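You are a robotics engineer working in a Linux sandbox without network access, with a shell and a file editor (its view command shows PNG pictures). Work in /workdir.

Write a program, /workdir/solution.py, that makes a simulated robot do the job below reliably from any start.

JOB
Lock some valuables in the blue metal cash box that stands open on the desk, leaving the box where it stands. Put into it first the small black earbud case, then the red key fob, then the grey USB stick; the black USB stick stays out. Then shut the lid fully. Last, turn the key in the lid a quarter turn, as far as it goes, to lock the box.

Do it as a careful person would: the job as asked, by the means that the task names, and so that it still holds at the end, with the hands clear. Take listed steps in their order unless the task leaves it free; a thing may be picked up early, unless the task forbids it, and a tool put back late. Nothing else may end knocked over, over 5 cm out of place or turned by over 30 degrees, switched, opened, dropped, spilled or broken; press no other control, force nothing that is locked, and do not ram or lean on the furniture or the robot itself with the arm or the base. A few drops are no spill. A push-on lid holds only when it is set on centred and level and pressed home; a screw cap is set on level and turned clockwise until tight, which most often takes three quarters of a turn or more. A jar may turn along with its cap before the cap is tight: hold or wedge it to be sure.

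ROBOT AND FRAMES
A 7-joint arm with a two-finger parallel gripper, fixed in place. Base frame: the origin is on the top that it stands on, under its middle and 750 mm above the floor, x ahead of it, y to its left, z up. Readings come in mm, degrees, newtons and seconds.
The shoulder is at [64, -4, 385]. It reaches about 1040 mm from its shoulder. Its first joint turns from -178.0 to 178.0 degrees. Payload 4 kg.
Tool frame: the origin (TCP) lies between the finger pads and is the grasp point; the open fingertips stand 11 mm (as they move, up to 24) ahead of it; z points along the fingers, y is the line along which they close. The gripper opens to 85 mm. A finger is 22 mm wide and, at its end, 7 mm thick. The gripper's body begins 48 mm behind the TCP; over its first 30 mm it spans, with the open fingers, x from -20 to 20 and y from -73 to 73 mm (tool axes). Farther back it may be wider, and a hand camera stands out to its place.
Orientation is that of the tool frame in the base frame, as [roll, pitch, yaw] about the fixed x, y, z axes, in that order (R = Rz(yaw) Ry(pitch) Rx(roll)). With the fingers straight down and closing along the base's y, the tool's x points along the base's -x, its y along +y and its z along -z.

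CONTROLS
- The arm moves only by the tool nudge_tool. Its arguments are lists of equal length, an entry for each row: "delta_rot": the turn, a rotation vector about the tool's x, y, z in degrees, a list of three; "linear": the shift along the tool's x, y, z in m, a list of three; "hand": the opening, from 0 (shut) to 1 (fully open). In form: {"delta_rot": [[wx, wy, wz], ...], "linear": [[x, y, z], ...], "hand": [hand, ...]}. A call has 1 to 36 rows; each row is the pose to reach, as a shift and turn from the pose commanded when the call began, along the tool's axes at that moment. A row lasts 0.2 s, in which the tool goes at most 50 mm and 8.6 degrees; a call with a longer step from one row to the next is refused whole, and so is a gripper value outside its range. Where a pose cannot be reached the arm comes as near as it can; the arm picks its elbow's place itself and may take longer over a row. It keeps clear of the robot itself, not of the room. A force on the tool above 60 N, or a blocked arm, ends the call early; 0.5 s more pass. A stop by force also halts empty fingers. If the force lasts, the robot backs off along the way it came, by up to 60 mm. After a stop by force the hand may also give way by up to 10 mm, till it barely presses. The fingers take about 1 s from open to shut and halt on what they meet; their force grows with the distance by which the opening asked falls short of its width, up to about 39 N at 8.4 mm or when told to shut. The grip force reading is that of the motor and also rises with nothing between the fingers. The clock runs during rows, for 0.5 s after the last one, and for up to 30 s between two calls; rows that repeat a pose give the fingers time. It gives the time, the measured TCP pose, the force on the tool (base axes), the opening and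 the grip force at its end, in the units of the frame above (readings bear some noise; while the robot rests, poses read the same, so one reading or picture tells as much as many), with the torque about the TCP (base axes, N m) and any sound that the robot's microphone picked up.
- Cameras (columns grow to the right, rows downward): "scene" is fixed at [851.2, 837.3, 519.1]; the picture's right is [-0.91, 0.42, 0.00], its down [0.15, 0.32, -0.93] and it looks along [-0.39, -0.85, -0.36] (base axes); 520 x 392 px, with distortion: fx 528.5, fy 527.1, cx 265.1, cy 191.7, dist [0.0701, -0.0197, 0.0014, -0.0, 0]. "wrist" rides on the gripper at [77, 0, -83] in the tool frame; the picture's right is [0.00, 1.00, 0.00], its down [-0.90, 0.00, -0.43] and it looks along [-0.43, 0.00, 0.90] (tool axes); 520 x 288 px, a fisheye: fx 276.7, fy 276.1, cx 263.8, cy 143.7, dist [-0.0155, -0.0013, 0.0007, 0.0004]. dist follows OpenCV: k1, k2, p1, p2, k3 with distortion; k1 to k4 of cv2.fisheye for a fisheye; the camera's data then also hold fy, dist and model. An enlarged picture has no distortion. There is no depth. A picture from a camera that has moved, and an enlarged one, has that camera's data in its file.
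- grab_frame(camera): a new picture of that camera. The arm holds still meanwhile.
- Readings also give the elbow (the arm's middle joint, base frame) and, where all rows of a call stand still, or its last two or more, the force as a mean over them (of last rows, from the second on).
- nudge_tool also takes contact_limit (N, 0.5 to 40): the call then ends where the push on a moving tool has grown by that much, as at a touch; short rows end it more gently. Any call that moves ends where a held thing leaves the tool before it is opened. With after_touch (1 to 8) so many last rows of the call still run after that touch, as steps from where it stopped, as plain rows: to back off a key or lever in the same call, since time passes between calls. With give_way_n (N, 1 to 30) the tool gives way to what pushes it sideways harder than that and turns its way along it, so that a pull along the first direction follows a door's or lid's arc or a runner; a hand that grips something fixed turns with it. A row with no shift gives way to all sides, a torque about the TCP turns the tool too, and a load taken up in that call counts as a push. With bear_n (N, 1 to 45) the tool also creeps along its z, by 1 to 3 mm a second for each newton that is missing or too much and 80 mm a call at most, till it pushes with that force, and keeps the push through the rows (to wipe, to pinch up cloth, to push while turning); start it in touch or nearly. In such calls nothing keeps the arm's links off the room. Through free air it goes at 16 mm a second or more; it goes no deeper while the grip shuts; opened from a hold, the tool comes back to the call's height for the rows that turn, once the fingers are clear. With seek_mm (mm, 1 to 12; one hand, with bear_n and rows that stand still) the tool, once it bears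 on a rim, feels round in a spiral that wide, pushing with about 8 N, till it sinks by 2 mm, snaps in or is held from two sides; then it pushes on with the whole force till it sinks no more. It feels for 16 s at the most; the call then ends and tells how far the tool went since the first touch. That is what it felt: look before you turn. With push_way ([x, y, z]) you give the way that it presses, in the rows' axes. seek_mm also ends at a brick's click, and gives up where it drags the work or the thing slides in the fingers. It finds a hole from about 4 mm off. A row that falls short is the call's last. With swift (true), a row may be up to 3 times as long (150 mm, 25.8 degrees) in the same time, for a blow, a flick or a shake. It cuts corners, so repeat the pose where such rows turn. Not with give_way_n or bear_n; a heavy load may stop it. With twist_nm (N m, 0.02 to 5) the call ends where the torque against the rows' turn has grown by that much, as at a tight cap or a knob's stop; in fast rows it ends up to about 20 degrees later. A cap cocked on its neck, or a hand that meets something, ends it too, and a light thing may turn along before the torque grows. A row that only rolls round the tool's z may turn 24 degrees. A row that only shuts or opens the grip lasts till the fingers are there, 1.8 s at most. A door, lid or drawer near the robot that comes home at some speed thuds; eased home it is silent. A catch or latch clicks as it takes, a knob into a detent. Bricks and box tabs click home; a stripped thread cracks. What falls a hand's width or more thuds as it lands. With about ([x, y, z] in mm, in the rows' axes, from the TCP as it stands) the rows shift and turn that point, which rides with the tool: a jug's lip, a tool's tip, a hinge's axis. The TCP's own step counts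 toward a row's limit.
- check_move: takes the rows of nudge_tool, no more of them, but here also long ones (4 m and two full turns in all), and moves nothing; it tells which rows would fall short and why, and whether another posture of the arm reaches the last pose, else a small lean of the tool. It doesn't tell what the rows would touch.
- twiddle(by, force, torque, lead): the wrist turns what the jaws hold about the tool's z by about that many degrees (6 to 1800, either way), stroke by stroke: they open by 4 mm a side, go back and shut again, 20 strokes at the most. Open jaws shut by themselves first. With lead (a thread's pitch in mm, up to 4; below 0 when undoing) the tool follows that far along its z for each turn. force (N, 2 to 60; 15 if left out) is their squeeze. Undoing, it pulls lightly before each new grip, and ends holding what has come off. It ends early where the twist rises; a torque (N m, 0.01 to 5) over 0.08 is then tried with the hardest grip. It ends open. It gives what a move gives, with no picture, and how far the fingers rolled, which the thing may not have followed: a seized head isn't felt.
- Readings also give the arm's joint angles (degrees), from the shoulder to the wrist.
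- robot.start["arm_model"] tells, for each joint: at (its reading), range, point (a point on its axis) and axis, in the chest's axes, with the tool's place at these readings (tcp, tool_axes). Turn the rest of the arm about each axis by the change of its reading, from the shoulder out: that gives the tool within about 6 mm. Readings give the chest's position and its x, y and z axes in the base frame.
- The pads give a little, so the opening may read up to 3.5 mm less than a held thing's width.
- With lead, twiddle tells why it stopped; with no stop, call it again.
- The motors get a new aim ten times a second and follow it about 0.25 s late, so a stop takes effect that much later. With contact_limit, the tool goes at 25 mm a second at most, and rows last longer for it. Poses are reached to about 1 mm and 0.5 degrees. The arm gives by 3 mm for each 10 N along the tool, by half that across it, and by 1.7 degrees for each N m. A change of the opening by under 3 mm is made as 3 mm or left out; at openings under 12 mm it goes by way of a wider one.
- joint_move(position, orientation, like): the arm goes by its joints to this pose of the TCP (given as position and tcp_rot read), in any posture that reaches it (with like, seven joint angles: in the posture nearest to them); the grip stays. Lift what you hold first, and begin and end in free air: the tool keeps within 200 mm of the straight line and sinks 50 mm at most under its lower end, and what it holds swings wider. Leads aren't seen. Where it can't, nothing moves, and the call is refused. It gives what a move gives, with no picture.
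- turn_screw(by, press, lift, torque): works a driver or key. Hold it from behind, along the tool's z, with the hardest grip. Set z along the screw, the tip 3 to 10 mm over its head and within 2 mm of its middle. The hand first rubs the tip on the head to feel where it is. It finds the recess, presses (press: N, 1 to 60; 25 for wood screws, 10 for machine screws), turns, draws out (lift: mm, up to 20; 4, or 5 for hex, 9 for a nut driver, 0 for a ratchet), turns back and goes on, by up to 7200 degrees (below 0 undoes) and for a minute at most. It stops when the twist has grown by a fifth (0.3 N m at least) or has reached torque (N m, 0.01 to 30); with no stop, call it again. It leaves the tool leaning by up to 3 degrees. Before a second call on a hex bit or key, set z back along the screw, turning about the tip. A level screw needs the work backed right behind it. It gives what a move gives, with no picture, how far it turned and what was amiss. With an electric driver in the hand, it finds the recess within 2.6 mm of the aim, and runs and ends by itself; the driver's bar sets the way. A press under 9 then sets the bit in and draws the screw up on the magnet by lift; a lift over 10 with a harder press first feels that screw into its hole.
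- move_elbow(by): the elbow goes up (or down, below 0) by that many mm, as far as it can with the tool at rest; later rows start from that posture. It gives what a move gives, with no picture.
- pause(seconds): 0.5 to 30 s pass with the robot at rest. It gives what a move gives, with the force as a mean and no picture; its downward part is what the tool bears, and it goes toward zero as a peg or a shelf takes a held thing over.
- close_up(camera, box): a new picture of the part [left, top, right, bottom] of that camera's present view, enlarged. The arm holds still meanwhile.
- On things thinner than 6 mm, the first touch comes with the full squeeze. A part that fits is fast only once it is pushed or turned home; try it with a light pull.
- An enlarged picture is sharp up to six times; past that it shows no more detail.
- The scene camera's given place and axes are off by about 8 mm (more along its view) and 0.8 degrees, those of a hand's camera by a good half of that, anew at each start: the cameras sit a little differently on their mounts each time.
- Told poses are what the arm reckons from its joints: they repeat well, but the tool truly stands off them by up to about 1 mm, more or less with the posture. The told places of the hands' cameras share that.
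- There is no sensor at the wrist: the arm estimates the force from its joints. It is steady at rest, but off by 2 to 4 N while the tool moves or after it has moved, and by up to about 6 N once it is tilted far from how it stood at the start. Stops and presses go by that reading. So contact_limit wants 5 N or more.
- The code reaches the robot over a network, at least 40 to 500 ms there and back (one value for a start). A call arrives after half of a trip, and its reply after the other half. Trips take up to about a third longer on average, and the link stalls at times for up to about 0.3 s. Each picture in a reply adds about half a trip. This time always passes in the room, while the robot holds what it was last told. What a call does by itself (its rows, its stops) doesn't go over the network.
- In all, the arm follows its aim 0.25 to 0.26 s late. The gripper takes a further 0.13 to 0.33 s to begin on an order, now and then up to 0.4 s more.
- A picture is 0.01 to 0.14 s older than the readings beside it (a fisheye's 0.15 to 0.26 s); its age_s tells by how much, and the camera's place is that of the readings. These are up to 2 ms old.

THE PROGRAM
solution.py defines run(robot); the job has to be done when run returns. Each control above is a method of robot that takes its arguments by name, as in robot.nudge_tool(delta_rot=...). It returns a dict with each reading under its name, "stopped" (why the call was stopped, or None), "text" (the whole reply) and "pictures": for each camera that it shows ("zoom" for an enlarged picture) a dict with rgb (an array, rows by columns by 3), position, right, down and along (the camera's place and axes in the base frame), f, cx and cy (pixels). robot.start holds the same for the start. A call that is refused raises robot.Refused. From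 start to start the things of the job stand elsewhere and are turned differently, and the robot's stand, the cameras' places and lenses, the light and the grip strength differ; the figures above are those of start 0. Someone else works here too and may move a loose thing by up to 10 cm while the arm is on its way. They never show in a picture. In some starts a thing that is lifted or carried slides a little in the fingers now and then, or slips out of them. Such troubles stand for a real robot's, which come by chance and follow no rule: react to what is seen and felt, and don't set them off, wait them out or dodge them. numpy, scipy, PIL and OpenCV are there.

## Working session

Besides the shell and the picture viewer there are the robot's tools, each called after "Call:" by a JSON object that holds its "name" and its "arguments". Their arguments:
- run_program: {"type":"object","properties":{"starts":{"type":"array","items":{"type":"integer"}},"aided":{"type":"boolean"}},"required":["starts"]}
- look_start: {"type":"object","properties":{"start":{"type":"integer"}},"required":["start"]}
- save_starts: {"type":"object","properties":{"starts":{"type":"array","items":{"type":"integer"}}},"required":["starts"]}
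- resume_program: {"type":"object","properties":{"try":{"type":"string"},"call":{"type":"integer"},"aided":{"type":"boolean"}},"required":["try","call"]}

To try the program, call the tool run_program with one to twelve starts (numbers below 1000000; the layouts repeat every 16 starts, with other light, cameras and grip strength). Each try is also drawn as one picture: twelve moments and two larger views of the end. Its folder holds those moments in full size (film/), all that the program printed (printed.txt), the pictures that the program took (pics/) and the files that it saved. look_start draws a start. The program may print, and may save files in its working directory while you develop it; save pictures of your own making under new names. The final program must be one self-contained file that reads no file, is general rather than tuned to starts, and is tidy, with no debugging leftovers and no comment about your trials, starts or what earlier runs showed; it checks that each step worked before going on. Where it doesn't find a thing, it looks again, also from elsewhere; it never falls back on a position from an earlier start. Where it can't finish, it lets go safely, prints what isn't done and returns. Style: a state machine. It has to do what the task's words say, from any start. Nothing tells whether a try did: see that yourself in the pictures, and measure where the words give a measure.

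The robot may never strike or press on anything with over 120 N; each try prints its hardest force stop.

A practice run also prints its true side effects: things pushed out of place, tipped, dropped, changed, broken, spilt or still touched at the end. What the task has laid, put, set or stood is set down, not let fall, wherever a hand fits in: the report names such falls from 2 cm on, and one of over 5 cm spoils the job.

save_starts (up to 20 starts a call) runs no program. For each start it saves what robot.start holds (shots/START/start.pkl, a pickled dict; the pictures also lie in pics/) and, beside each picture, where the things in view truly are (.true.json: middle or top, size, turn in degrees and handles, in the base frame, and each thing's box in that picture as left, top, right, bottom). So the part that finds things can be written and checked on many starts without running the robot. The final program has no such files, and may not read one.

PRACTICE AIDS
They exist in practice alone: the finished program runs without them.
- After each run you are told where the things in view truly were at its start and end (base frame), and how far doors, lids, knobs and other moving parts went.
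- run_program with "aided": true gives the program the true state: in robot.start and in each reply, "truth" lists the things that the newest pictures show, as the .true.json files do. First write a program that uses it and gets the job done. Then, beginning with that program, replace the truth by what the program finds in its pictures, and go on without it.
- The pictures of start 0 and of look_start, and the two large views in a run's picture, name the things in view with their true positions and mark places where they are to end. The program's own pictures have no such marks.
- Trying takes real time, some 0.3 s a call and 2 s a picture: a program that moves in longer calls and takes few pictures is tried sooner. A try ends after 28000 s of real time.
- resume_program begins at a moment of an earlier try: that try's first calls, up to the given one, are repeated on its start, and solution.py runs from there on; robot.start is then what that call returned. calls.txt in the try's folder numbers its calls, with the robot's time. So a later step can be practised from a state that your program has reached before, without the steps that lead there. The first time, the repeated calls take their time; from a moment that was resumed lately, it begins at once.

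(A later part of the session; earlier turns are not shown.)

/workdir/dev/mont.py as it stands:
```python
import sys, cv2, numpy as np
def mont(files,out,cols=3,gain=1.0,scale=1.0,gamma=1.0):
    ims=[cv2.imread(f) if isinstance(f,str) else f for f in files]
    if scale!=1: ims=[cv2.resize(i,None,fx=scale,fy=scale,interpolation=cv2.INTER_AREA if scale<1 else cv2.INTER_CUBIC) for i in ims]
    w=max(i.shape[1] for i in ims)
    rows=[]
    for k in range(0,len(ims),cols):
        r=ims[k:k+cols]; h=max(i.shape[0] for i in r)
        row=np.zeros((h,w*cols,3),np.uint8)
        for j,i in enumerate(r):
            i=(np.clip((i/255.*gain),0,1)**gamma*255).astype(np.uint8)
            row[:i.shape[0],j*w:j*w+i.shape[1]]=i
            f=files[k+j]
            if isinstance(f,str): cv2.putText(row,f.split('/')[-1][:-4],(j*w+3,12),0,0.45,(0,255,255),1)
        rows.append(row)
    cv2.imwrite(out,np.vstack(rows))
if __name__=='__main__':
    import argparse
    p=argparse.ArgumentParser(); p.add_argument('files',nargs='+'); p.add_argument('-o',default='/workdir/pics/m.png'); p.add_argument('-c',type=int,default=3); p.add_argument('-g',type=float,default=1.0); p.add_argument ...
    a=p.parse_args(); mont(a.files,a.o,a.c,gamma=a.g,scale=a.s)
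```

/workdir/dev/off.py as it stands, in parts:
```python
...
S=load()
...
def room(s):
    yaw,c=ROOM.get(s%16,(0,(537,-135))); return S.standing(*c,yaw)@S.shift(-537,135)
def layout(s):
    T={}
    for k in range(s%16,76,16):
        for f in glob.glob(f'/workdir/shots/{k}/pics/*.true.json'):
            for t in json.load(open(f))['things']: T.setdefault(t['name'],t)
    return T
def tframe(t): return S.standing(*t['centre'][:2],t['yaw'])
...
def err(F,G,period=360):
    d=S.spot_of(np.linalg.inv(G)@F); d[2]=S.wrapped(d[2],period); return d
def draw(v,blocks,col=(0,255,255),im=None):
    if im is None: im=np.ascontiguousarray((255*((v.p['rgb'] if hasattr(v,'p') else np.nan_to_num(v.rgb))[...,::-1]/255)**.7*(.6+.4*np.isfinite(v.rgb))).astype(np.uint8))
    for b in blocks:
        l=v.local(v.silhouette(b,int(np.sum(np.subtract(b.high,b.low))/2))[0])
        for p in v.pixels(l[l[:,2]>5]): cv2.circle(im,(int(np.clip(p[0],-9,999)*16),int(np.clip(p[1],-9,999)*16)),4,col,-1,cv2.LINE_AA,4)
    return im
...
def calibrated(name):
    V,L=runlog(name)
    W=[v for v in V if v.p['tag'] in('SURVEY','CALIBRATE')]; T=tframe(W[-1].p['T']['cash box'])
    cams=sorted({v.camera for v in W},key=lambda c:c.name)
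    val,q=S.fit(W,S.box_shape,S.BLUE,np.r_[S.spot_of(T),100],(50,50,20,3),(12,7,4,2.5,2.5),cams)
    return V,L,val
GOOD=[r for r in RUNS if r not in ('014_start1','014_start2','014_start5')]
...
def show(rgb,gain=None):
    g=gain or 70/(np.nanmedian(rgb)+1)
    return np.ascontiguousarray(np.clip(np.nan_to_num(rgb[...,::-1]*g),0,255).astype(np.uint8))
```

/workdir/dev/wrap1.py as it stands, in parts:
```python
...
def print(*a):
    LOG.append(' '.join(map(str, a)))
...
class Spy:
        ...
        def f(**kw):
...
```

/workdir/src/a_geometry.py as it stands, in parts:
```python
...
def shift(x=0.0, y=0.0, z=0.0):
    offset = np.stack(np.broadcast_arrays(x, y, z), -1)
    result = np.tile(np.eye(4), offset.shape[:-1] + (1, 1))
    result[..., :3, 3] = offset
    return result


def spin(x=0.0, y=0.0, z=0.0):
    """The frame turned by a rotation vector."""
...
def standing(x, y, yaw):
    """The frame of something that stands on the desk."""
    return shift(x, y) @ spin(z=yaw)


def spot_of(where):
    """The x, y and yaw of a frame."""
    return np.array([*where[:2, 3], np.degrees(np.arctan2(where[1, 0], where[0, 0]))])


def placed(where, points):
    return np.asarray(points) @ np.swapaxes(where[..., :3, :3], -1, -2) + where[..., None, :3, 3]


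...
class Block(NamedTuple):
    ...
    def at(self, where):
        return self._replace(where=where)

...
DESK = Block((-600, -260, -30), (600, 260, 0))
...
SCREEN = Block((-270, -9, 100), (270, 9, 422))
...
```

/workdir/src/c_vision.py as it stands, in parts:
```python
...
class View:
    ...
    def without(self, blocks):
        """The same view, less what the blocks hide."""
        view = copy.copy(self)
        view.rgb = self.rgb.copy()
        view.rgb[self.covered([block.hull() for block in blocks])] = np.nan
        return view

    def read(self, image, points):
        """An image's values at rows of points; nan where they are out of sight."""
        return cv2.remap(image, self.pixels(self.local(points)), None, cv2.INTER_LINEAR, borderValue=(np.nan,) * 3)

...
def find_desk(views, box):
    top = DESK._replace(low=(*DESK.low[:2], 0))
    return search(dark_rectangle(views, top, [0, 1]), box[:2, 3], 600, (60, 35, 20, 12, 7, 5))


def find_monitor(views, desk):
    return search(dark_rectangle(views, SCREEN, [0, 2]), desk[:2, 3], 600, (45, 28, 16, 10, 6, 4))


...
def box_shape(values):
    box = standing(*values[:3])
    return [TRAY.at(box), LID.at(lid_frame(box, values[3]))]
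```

View /workdir/pics/m.png

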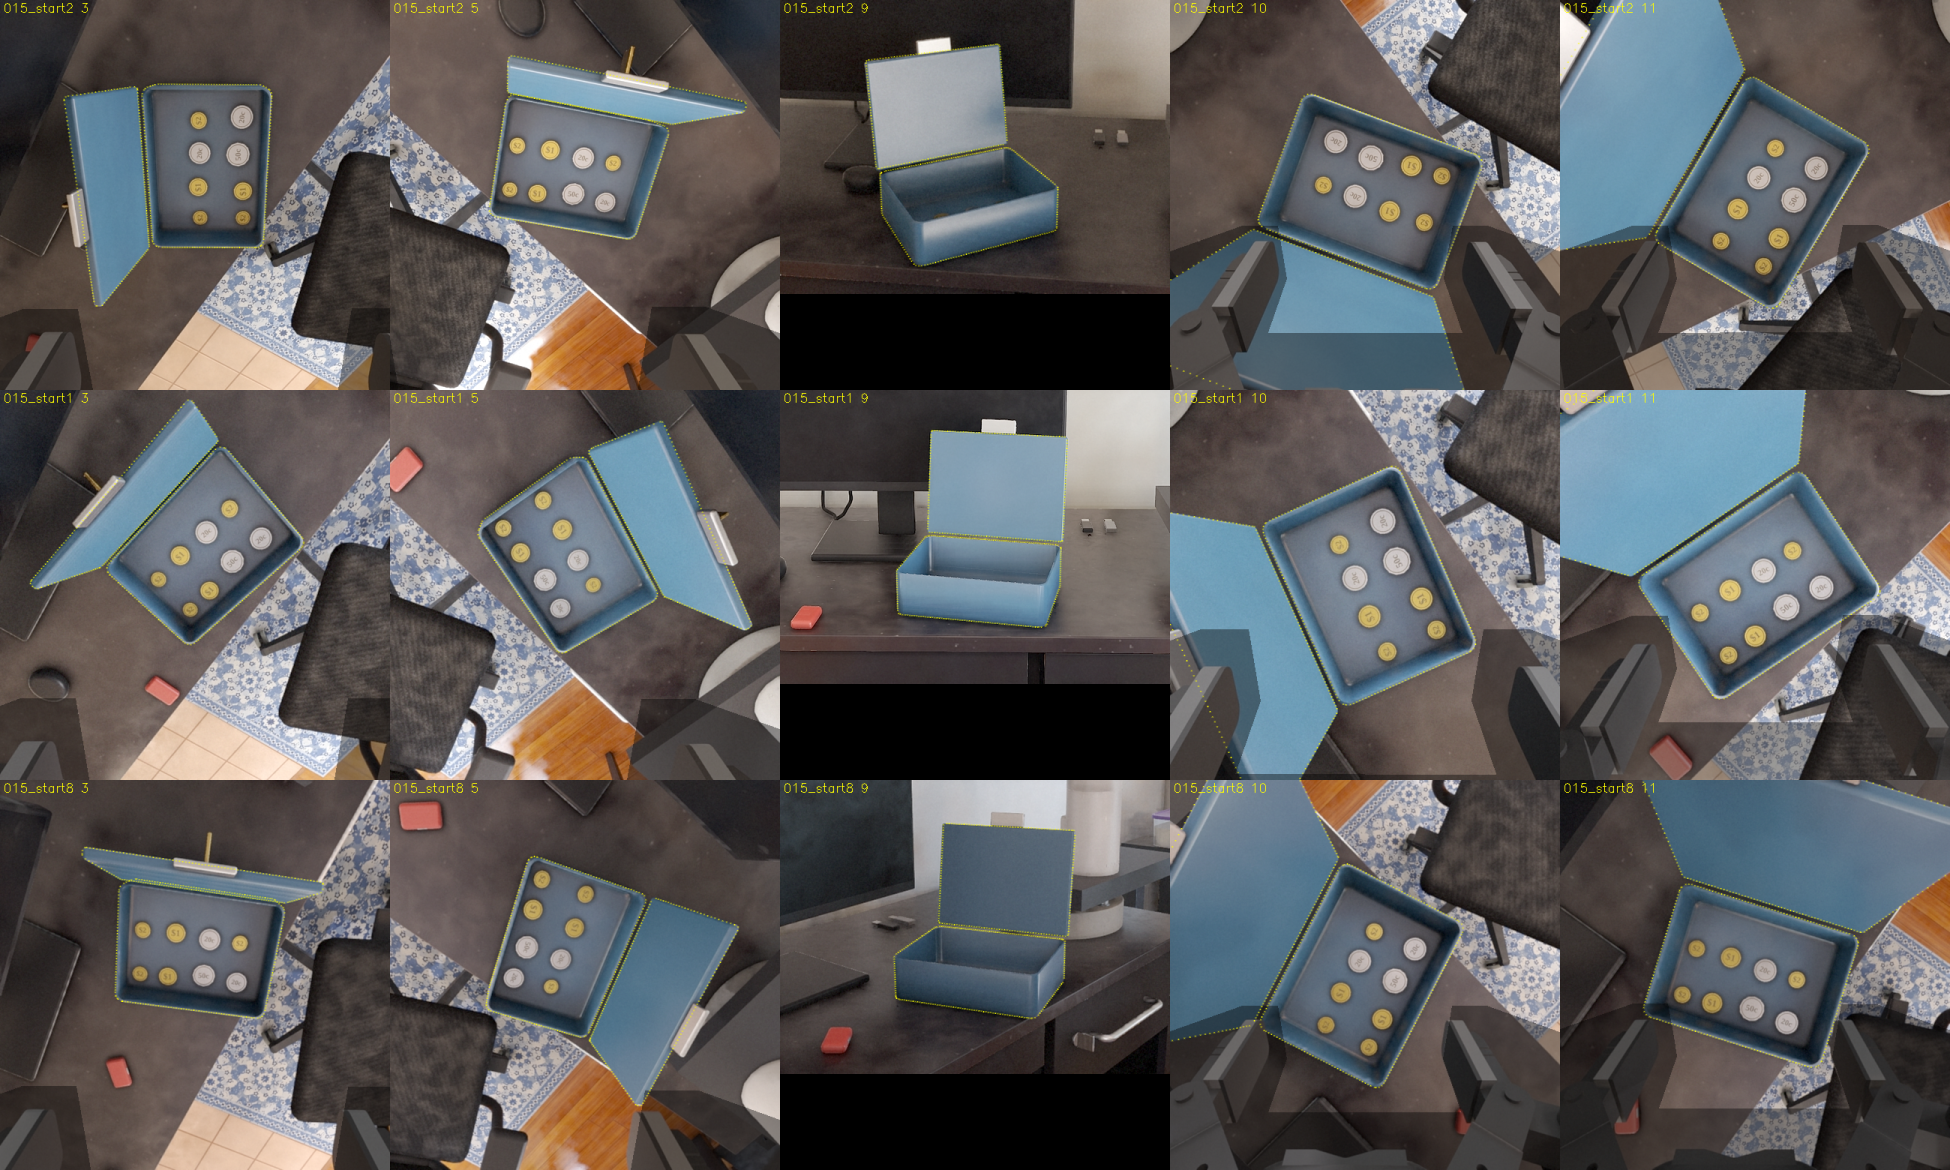

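View /workdir/pics/m2.png

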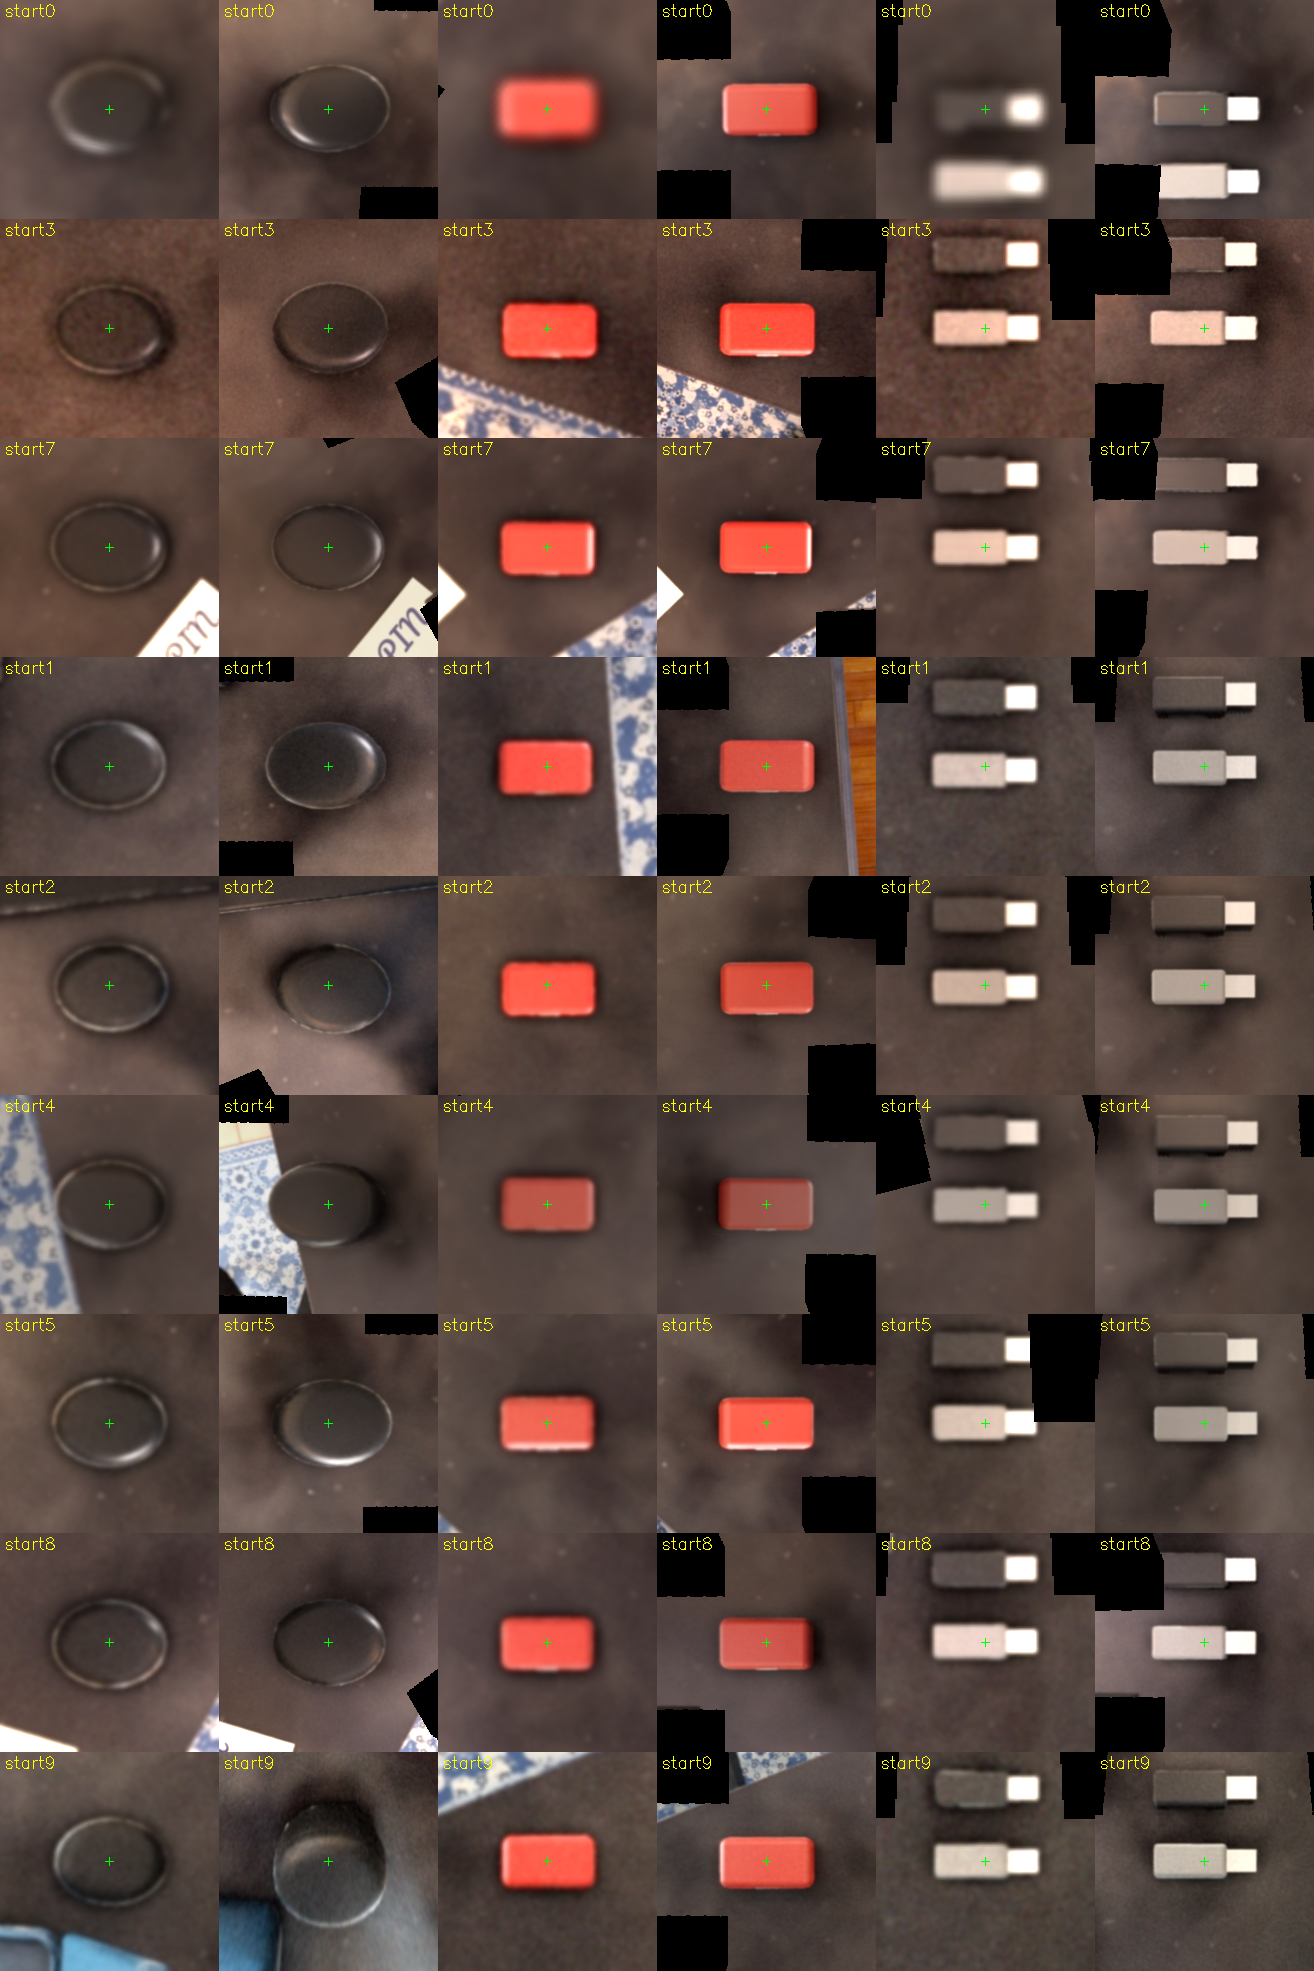

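```bash
cd /workdir/dev; cat > t10.py <<'E'
from off import *
for s in range(16):
    T=layout(s); R=np.linalg.inv(room(s)); f=lambda n: S.spot_of(R@tframe(T[n])).round() if n in T else None
    print(s,'robot',S.spot_of(R).round(),'box',f('cash box'),'lid',T['cash box lid'].get('now'),'case',f('earbud case'),'fob',f('key fob'),'stick',f('USB stick'))
print(json.dumps([t for n,t in T.items() if 'coin' not in n]))
E
python3 t10.py
```

```text
0 robot [0. 0. 0.] box [479.  89.  40.] lid 100.0 case [ 804.   26. -109.] fob [705. 110. -55.] stick [ 180. -222.  180.]
1 robot [0. 0. 0.] box [391.  88. 169.] lid 100.0 case [703.  10.  90.] fob [615. 161.  86.] stick [ 180. -222.  180.]
2 robot [0. 0. 0.] box [ 402.   84. -147.] lid 100.0 case [576.  -2. 173.] fob [ 825.    8. -168.] stick [ 180. -222.  180.]
3 robot [0. 0. 0.] box [540.  92. -64.] lid 100.0 case [854. -66. 171.] fob [ 791.  160. -160.] stick [ 180. -222.  180.]
4 robot [ -0. -50.  45.] box [ 261.   86. -163.] lid 100.0 case [ 702.  168. -103.] fob [582.  79. 124.] stick [ 180. -222.  180.]
5 robot [0. 0. 0.] box [384.  85. -81.] lid 100.0 case [ 744.   32. -161.] fob [ 615.  120. -138.] stick [ 180. -222.  180.]
6 robot [0. 0. 0.] box [374. 118. 165.] lid 100.0 case [555. 121. 164.] fob [731. 121.   2.] stick [ 180. -222.  180.]
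7 robot [0. 0. 0.] box [494. 123.  93.] lid 100.0 case [914.  40. 141.] fob [821. 145. 148.] stick [ 180. -222.  180.]
8 robot [ 0.  0. 90.] box [345.  95. 108.] lid 100.0 case [813. 131. 119.] fob [ 582.   68. -142.] stick [ 180. -222.  180.]
9 robot [50.  0.  0.] box [ 347.  141. -175.] lid 100.0 case [494.  53. -82.] fob [663. 152. -22.] stick [ 180. -222.  180.]
10 robot [0. 0. 0.] box [396. 102.  79.] lid 100.0 case [ 771.   -1. -172.] fob [640.  38. 126.] stick [ 180. -222.  180.]
11 robot [  -0. -100.   90.] box [303. 100. 109.] lid 100.0 case [829. 170. 103.] fob [ 552.  162. -119.] stick [ 180. -222.  180.]
12 robot [50.  0.  0.] box [472.  79.  13.] lid 100.0 case [ 750.    9. -140.] fob [845.  16.  56.] stick [ 180. -222.  180.]
13 robot [50.  0.  0.] box [412. 104.  71.] lid 100.0 case [750. 108.  82.] fob [848.  49.  10.] stick [ 180. -222.  180.]
14 robot [0. 0. 0.] box [390. 111. -88.] lid 100.0 case [538. 139. -87.] fob [ 616.   34. -100.] stick [ 180. -222.  180.]
15 robot [0. 0. 0.] box [303. 106.  54.] lid 100.0 case [849.  -4. 162.] fob [658.  -3. -10.] stick [ 180. -222.  180.]
[{"name": "earbud case", "centre": [849.0, -4.0, 13.0], "size": [62.0, 48.0, 25.0], "yaw": 162.0, "tilt": 0, "foot_top_z": [0.0, 25.0], "box": [165, 234, 183, 254]}, {"name": "cash box", "centre": [303.0, 106.0, 30.0], "size": [200.0, 150.0, 60.0], "yaw": 54.0, "tilt": 0, "foot_top_z": [0.0, 60.0], "box": [113, -54, 260, 88]}, {"name": "key fob", "centre": [658.0, -3.0, 6.0], "size": [50.0, 28.0, 12.0], "yaw": -10.0, "tilt": 0, "foot_top_z": [0.0, 12.0], "box": [154, 173, 167, 193]}, {"name": "USB stick", "centre": [180.0, -222.0, 4.0], "size": [18.0, 8.0, 56.0], "yaw": 180.0, "tilt": 90, "foot_top_z": [0.0, 8.0], "box": [42, -21, 66, -4]}, {"name": "cash box lid", "centre": [226.0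, 162.0, 138.0], "handles": [[214.0, 171.0, 222.0]], "moves": "turns", "axis": [-0.59, -0.81, 0.0], "pivot": [241.0, 151.0, 61.0], "now": 100.0, "shut_open": [0.0, 100.0], "box": [103, -110, 281, 26]}, {"name": "cash box key", "centre": [207.0, 176.0, 178.0], "handles": [[201.0, 180.0, 176.0]], "moves": "turns", "axis": [0.8, -0.58, 0.17], "pivot": [216.0, 169.0, 180.0], "now": 90.0, "shut_open": [0.0, 90.0], "box": [212, -76, 224, -63]}, {"name": "monitor", "centre": [537.0, -135.0, 211.0], "size": [540.0, 170.0, 422.0], "yaw": 180.0, "tilt": 0, "foot_top_z": [0.0, 422.0], "box": [-30, -37, 172, 372]}, {"name": "monitor plug", "centre": [690.0, -329.0, 150.0], "size": [34.0, 36.0, 24.0], "yaw": 180.0, "tilt": 90, "foot_top_z": [132.0, 168.0], "box": [169, 216, 187, 242]}, {"name": "monitor cord", "centre": [652.0, -242.0, 57.0], "corners": [[691.0, -328.0, 86.0], [693.0, -327.0, 50.0], [612.0, -145.0, 146.0], [609.0, -145.0, 124.0]], "top_z": 159.0, "box": [180, 164, 274, 219]}, {"name": "monitor power point switch", "centre": [690.0, -337.0, 202.0], "handles": [[690.0, -334.0, 202.0]], "moves": "turns", "axis": [-1.0, 0.0, 0.0], "pivot": [690.0, -337.0, 202.0], "now": 8.0, "shut_open": [-8.0, 8.0], "box": [88, 221, 96, 235]}]
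```

```bash
cd /workdir/dev; cat > t11.py <<'E'
from off import *
import time
ims=[]
for name in sys.argv[1:] or GOOD:
    V,L,val=calibrated(name); t=time.time(); n=int(name.split('start')[1]); R=room(n)
    W=[v for v in V if v.p['tag'] in('SURVEY',)]; B=S.standing(*val[:3]); W=[W[k] for k in (1,2,4,6,8)]
    print(name,W[-1].p['T']['cash box lid']['now'],end=' ')
    M,s=S.find_monitor(W,B); MT=R@S.shift(537,-109); DT=R@S.shift(445,-65)
    if S.placed(np.linalg.inv(M),[B[:3,3]])[0,1]<0: M=M@S.spin(z=180)
    m,q=S.fit(W,lambda p:[S.SCREEN.at(S.standing(*p))],S.DARK,S.spot_of(M),(30,30,10),(20,10,5,4)); M2=S.standing(*m)
    t1=time.time()
    W2=[v.without([*S.STAND,*S.box_shape(val),*(p.at(M2) for p in S.MONITOR)]) for v in W]
    D,s2=S.find_desk(W2,M2)
    if D[:2,1]@M2[:2,1]<0: D=D@S.spin(z=180)
    d,q2=S.fit(W2,lambda p:[S.DESK.at(S.standing(*p))],S.DARK,S.spot_of(D),(30,30,10),(25,12,8)); D2=S.standing(*d)
    print('mon',err(M,MT),round(s,2),err(M2,MT),round(q,2),'desk',err(D,DT),round(s2,2),err(D2,DT),round(q2,2),np.diff([t,t1,time.time()]))
    if sys.argv[1:]:
        for v in W2: ims.append(draw(v,[S.SCREEN.at(M2),S.DESK.at(D2)]))
if ims: mont(ims,'/workdir/pics/m.png',5,scale=.75)
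E
OMP_NUM_THREADS=1 python3 t11.py
```

```text
011_start0 100.0 mon [ 2.1  3.7 -0. ] 0.29 [ 4.2 -3.6 -0.5] 0.3 desk [-3.9  0.1  0.5] 0.16 [-1.1  2.7  0.1] 0.27 [0.9 0.8]
014_start3 100.0 mon [ 2.3  4.8 -0.3] 0.24 [-0.9 -2.8  0.4] 0.25 desk [-2.5  2.4  0.1] 0.17 [-1.8  4.1 -0.1] 0.27 [0.7 0.7]
014_start4 100.0 mon [ 4.1  6.  -0.2] 0.32 [ 1.8 -1.5 -0.1] 0.39 desk [-6.5  2.2  0.3] 0.15 [-3.5  2.5  0.3] 0.46 [0.7 0.7]
014_start7 100.0 mon [ 1.8  6.6 -2.2] 0.18 [-15.9  -2.7  -2. ] 0.17 desk [-6.4  1.5  0.3] 0.14 [-7.5  3.2  0. ] 0.39 [0.8 0.8]
014_start8 100.0 mon [ 2.8  5.8 -0.2] 0.28 [ 4.9 -2.6 -0.3] 0.21 desk [-0.5  2.9  0.4] 0.16 [0.7 3.3 0.2] 0.34 [0.8 0.8]
014_start9 100.0 mon [ 3.4  3.5 -0.2] 0.23 [ 2.3 -1.8 -0.3] 0.25 desk [ -6.4 -13.9   1.3] 0.09 [ -3.9 -14.    1.3] 0.2 [0.8 0.8]
015_start1 100.0 mon [ 4.7  4.7 -0.5] 0.31 [ 0.9 -0.9  0. ] 0.2 desk [-7.4  1.2  0. ] 0.13 [-2.8  3.   0.2] 0.34 [0.8 0.8]
015_start2 100.0 mon [ 5.2  7.8 -0.7] 0.31 [ 1.5  1.2 -0.4] 0.35 desk [ 329.  -337.7   89.5] 0.16 [ 332.7 -335.1   90. ] 0.38 [0.8 0.8]
015_start4 100.0 mon [ 3.1  5.2 -0.4] 0.32 [ 1.4 -2.  -0.3] 0.45 desk [-5.6  2.5  0.1] 0.14 [-4.6  2.2  0.1] 0.42 [0.8 0.9]
015_start5 100.0 mon [ 3.8  3.7 -0.8] 0.29 [ 0.3 -0.6  0.3] 0.33 desk [ 333.1 -335.4   89.8] 0.17 [ 339.2 -334.9   90.3] 0.41 [0.8 0.9]
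015_start8 100.0 mon [ 3.4  5.6 -0. ] 0.28 [ 4.8 -1.4 -0.1] 0.19 desk [-0.4  2.8  0.4] 0.16 [0.9 3.4 0.2] 0.37 [0.8 0.8]
015_start9 100.0 mon [ 5.4  4.7 -0.6] 0.24 [ 1.3 -0.8  0.1] 0.25 desk [ -6.3 -12.2   1. ] 0.09 [ -3.1 -13.7   1.3] 0.2 [0.8 0.9]
```

```bash
cd /workdir/dev; OMP_NUM_THREADS=1 python3 t11.py 014_start7 015_start9 015_start2 014_start3
```

```text
014_start7 100.0 mon [ 1.8  7.3 -2.1] 0.18 [-13.8  -5.3  -1.4] 0.11 desk [-6.8  1.4  0.2] 0.14 [-7.6  3.   0. ] 0.4 [1. 1.]
015_start9 100.0 mon [ 5.5  4.7 -0.6] 0.24 [ 0.7 -0.3  0.3] 0.31 desk [ -6.1 -12.3   1. ] 0.09 [ -3.  -13.9   1.3] 0.22 [0.8 0.8]
015_start2 100.0 mon [ 5.   7.7 -0.7] 0.31 [ 1.5  1.2 -0.4] 0.34 desk [ 328.3 -337.4   89.4] 0.16 [ 333.8 -335.    90. ] 0.35 [0.8 0.9]
014_start3 100.0 mon [ 2.2  4.9 -0.4] 0.24 [-0.8 -2.5  0.3] 0.25 desk [-2.2  2.5  0.1] 0.17 [-2.2  4.1 -0.1] 0.27 [0.8 0.8]
```

View /workdir/pics/m.png

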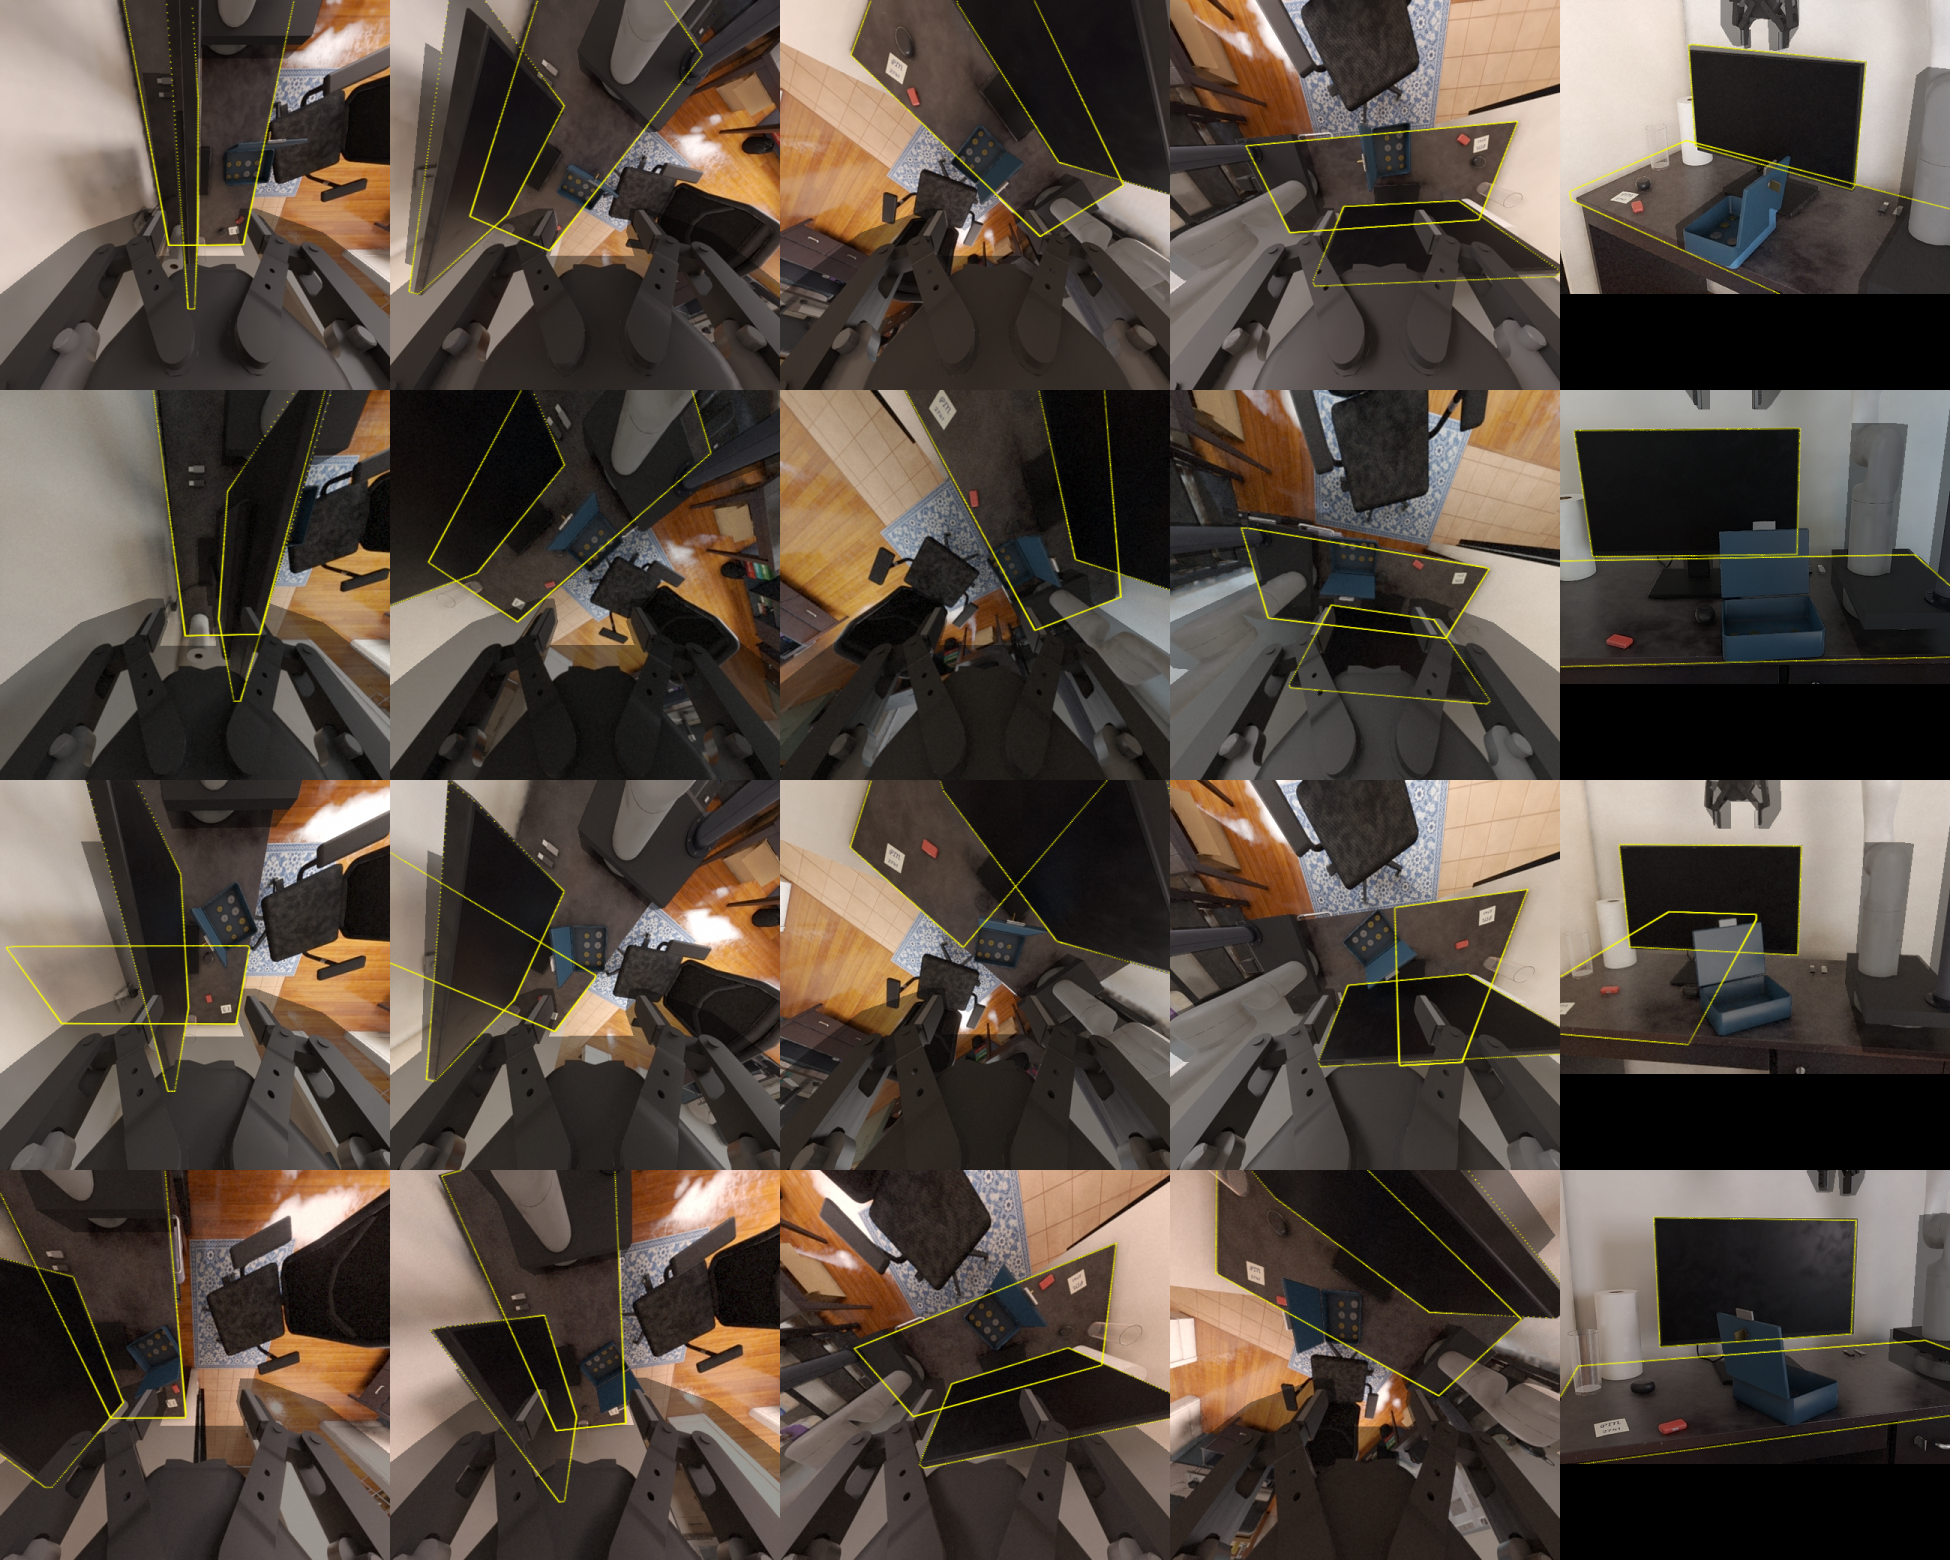

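```bash
cd /workdir/dev; cat > t12.py <<'E'
from off import *
ims=[]
for name in sys.argv[1:]:
    V,L,val=calibrated(name); n=int(name.split('start')[1]); R=room(n); MT=R@S.shift(537,-109); DT=R@S.shift(445,-65)
    W=[v for v in V if v.p['tag'] in('SURVEY',)]; W=[W[k] for k in (1,2,4,6)]
    for v in W:
        x,y=np.meshgrid(np.arange(-680,680,1.5),np.arange(330,-330,-1.5)); P=S.placed(DT,np.stack([x,y,0*x],-1))
        im=show(v.read(v.rgb,P),1.6); cv2.rectangle(im,(53,47),(853,393),(0,255,255),1); ims.append(im)
mont(ims,'/workdir/pics/m.png',2)
E
python3 t12.py 015_start9 015_start1
```

```text
(no output)
```

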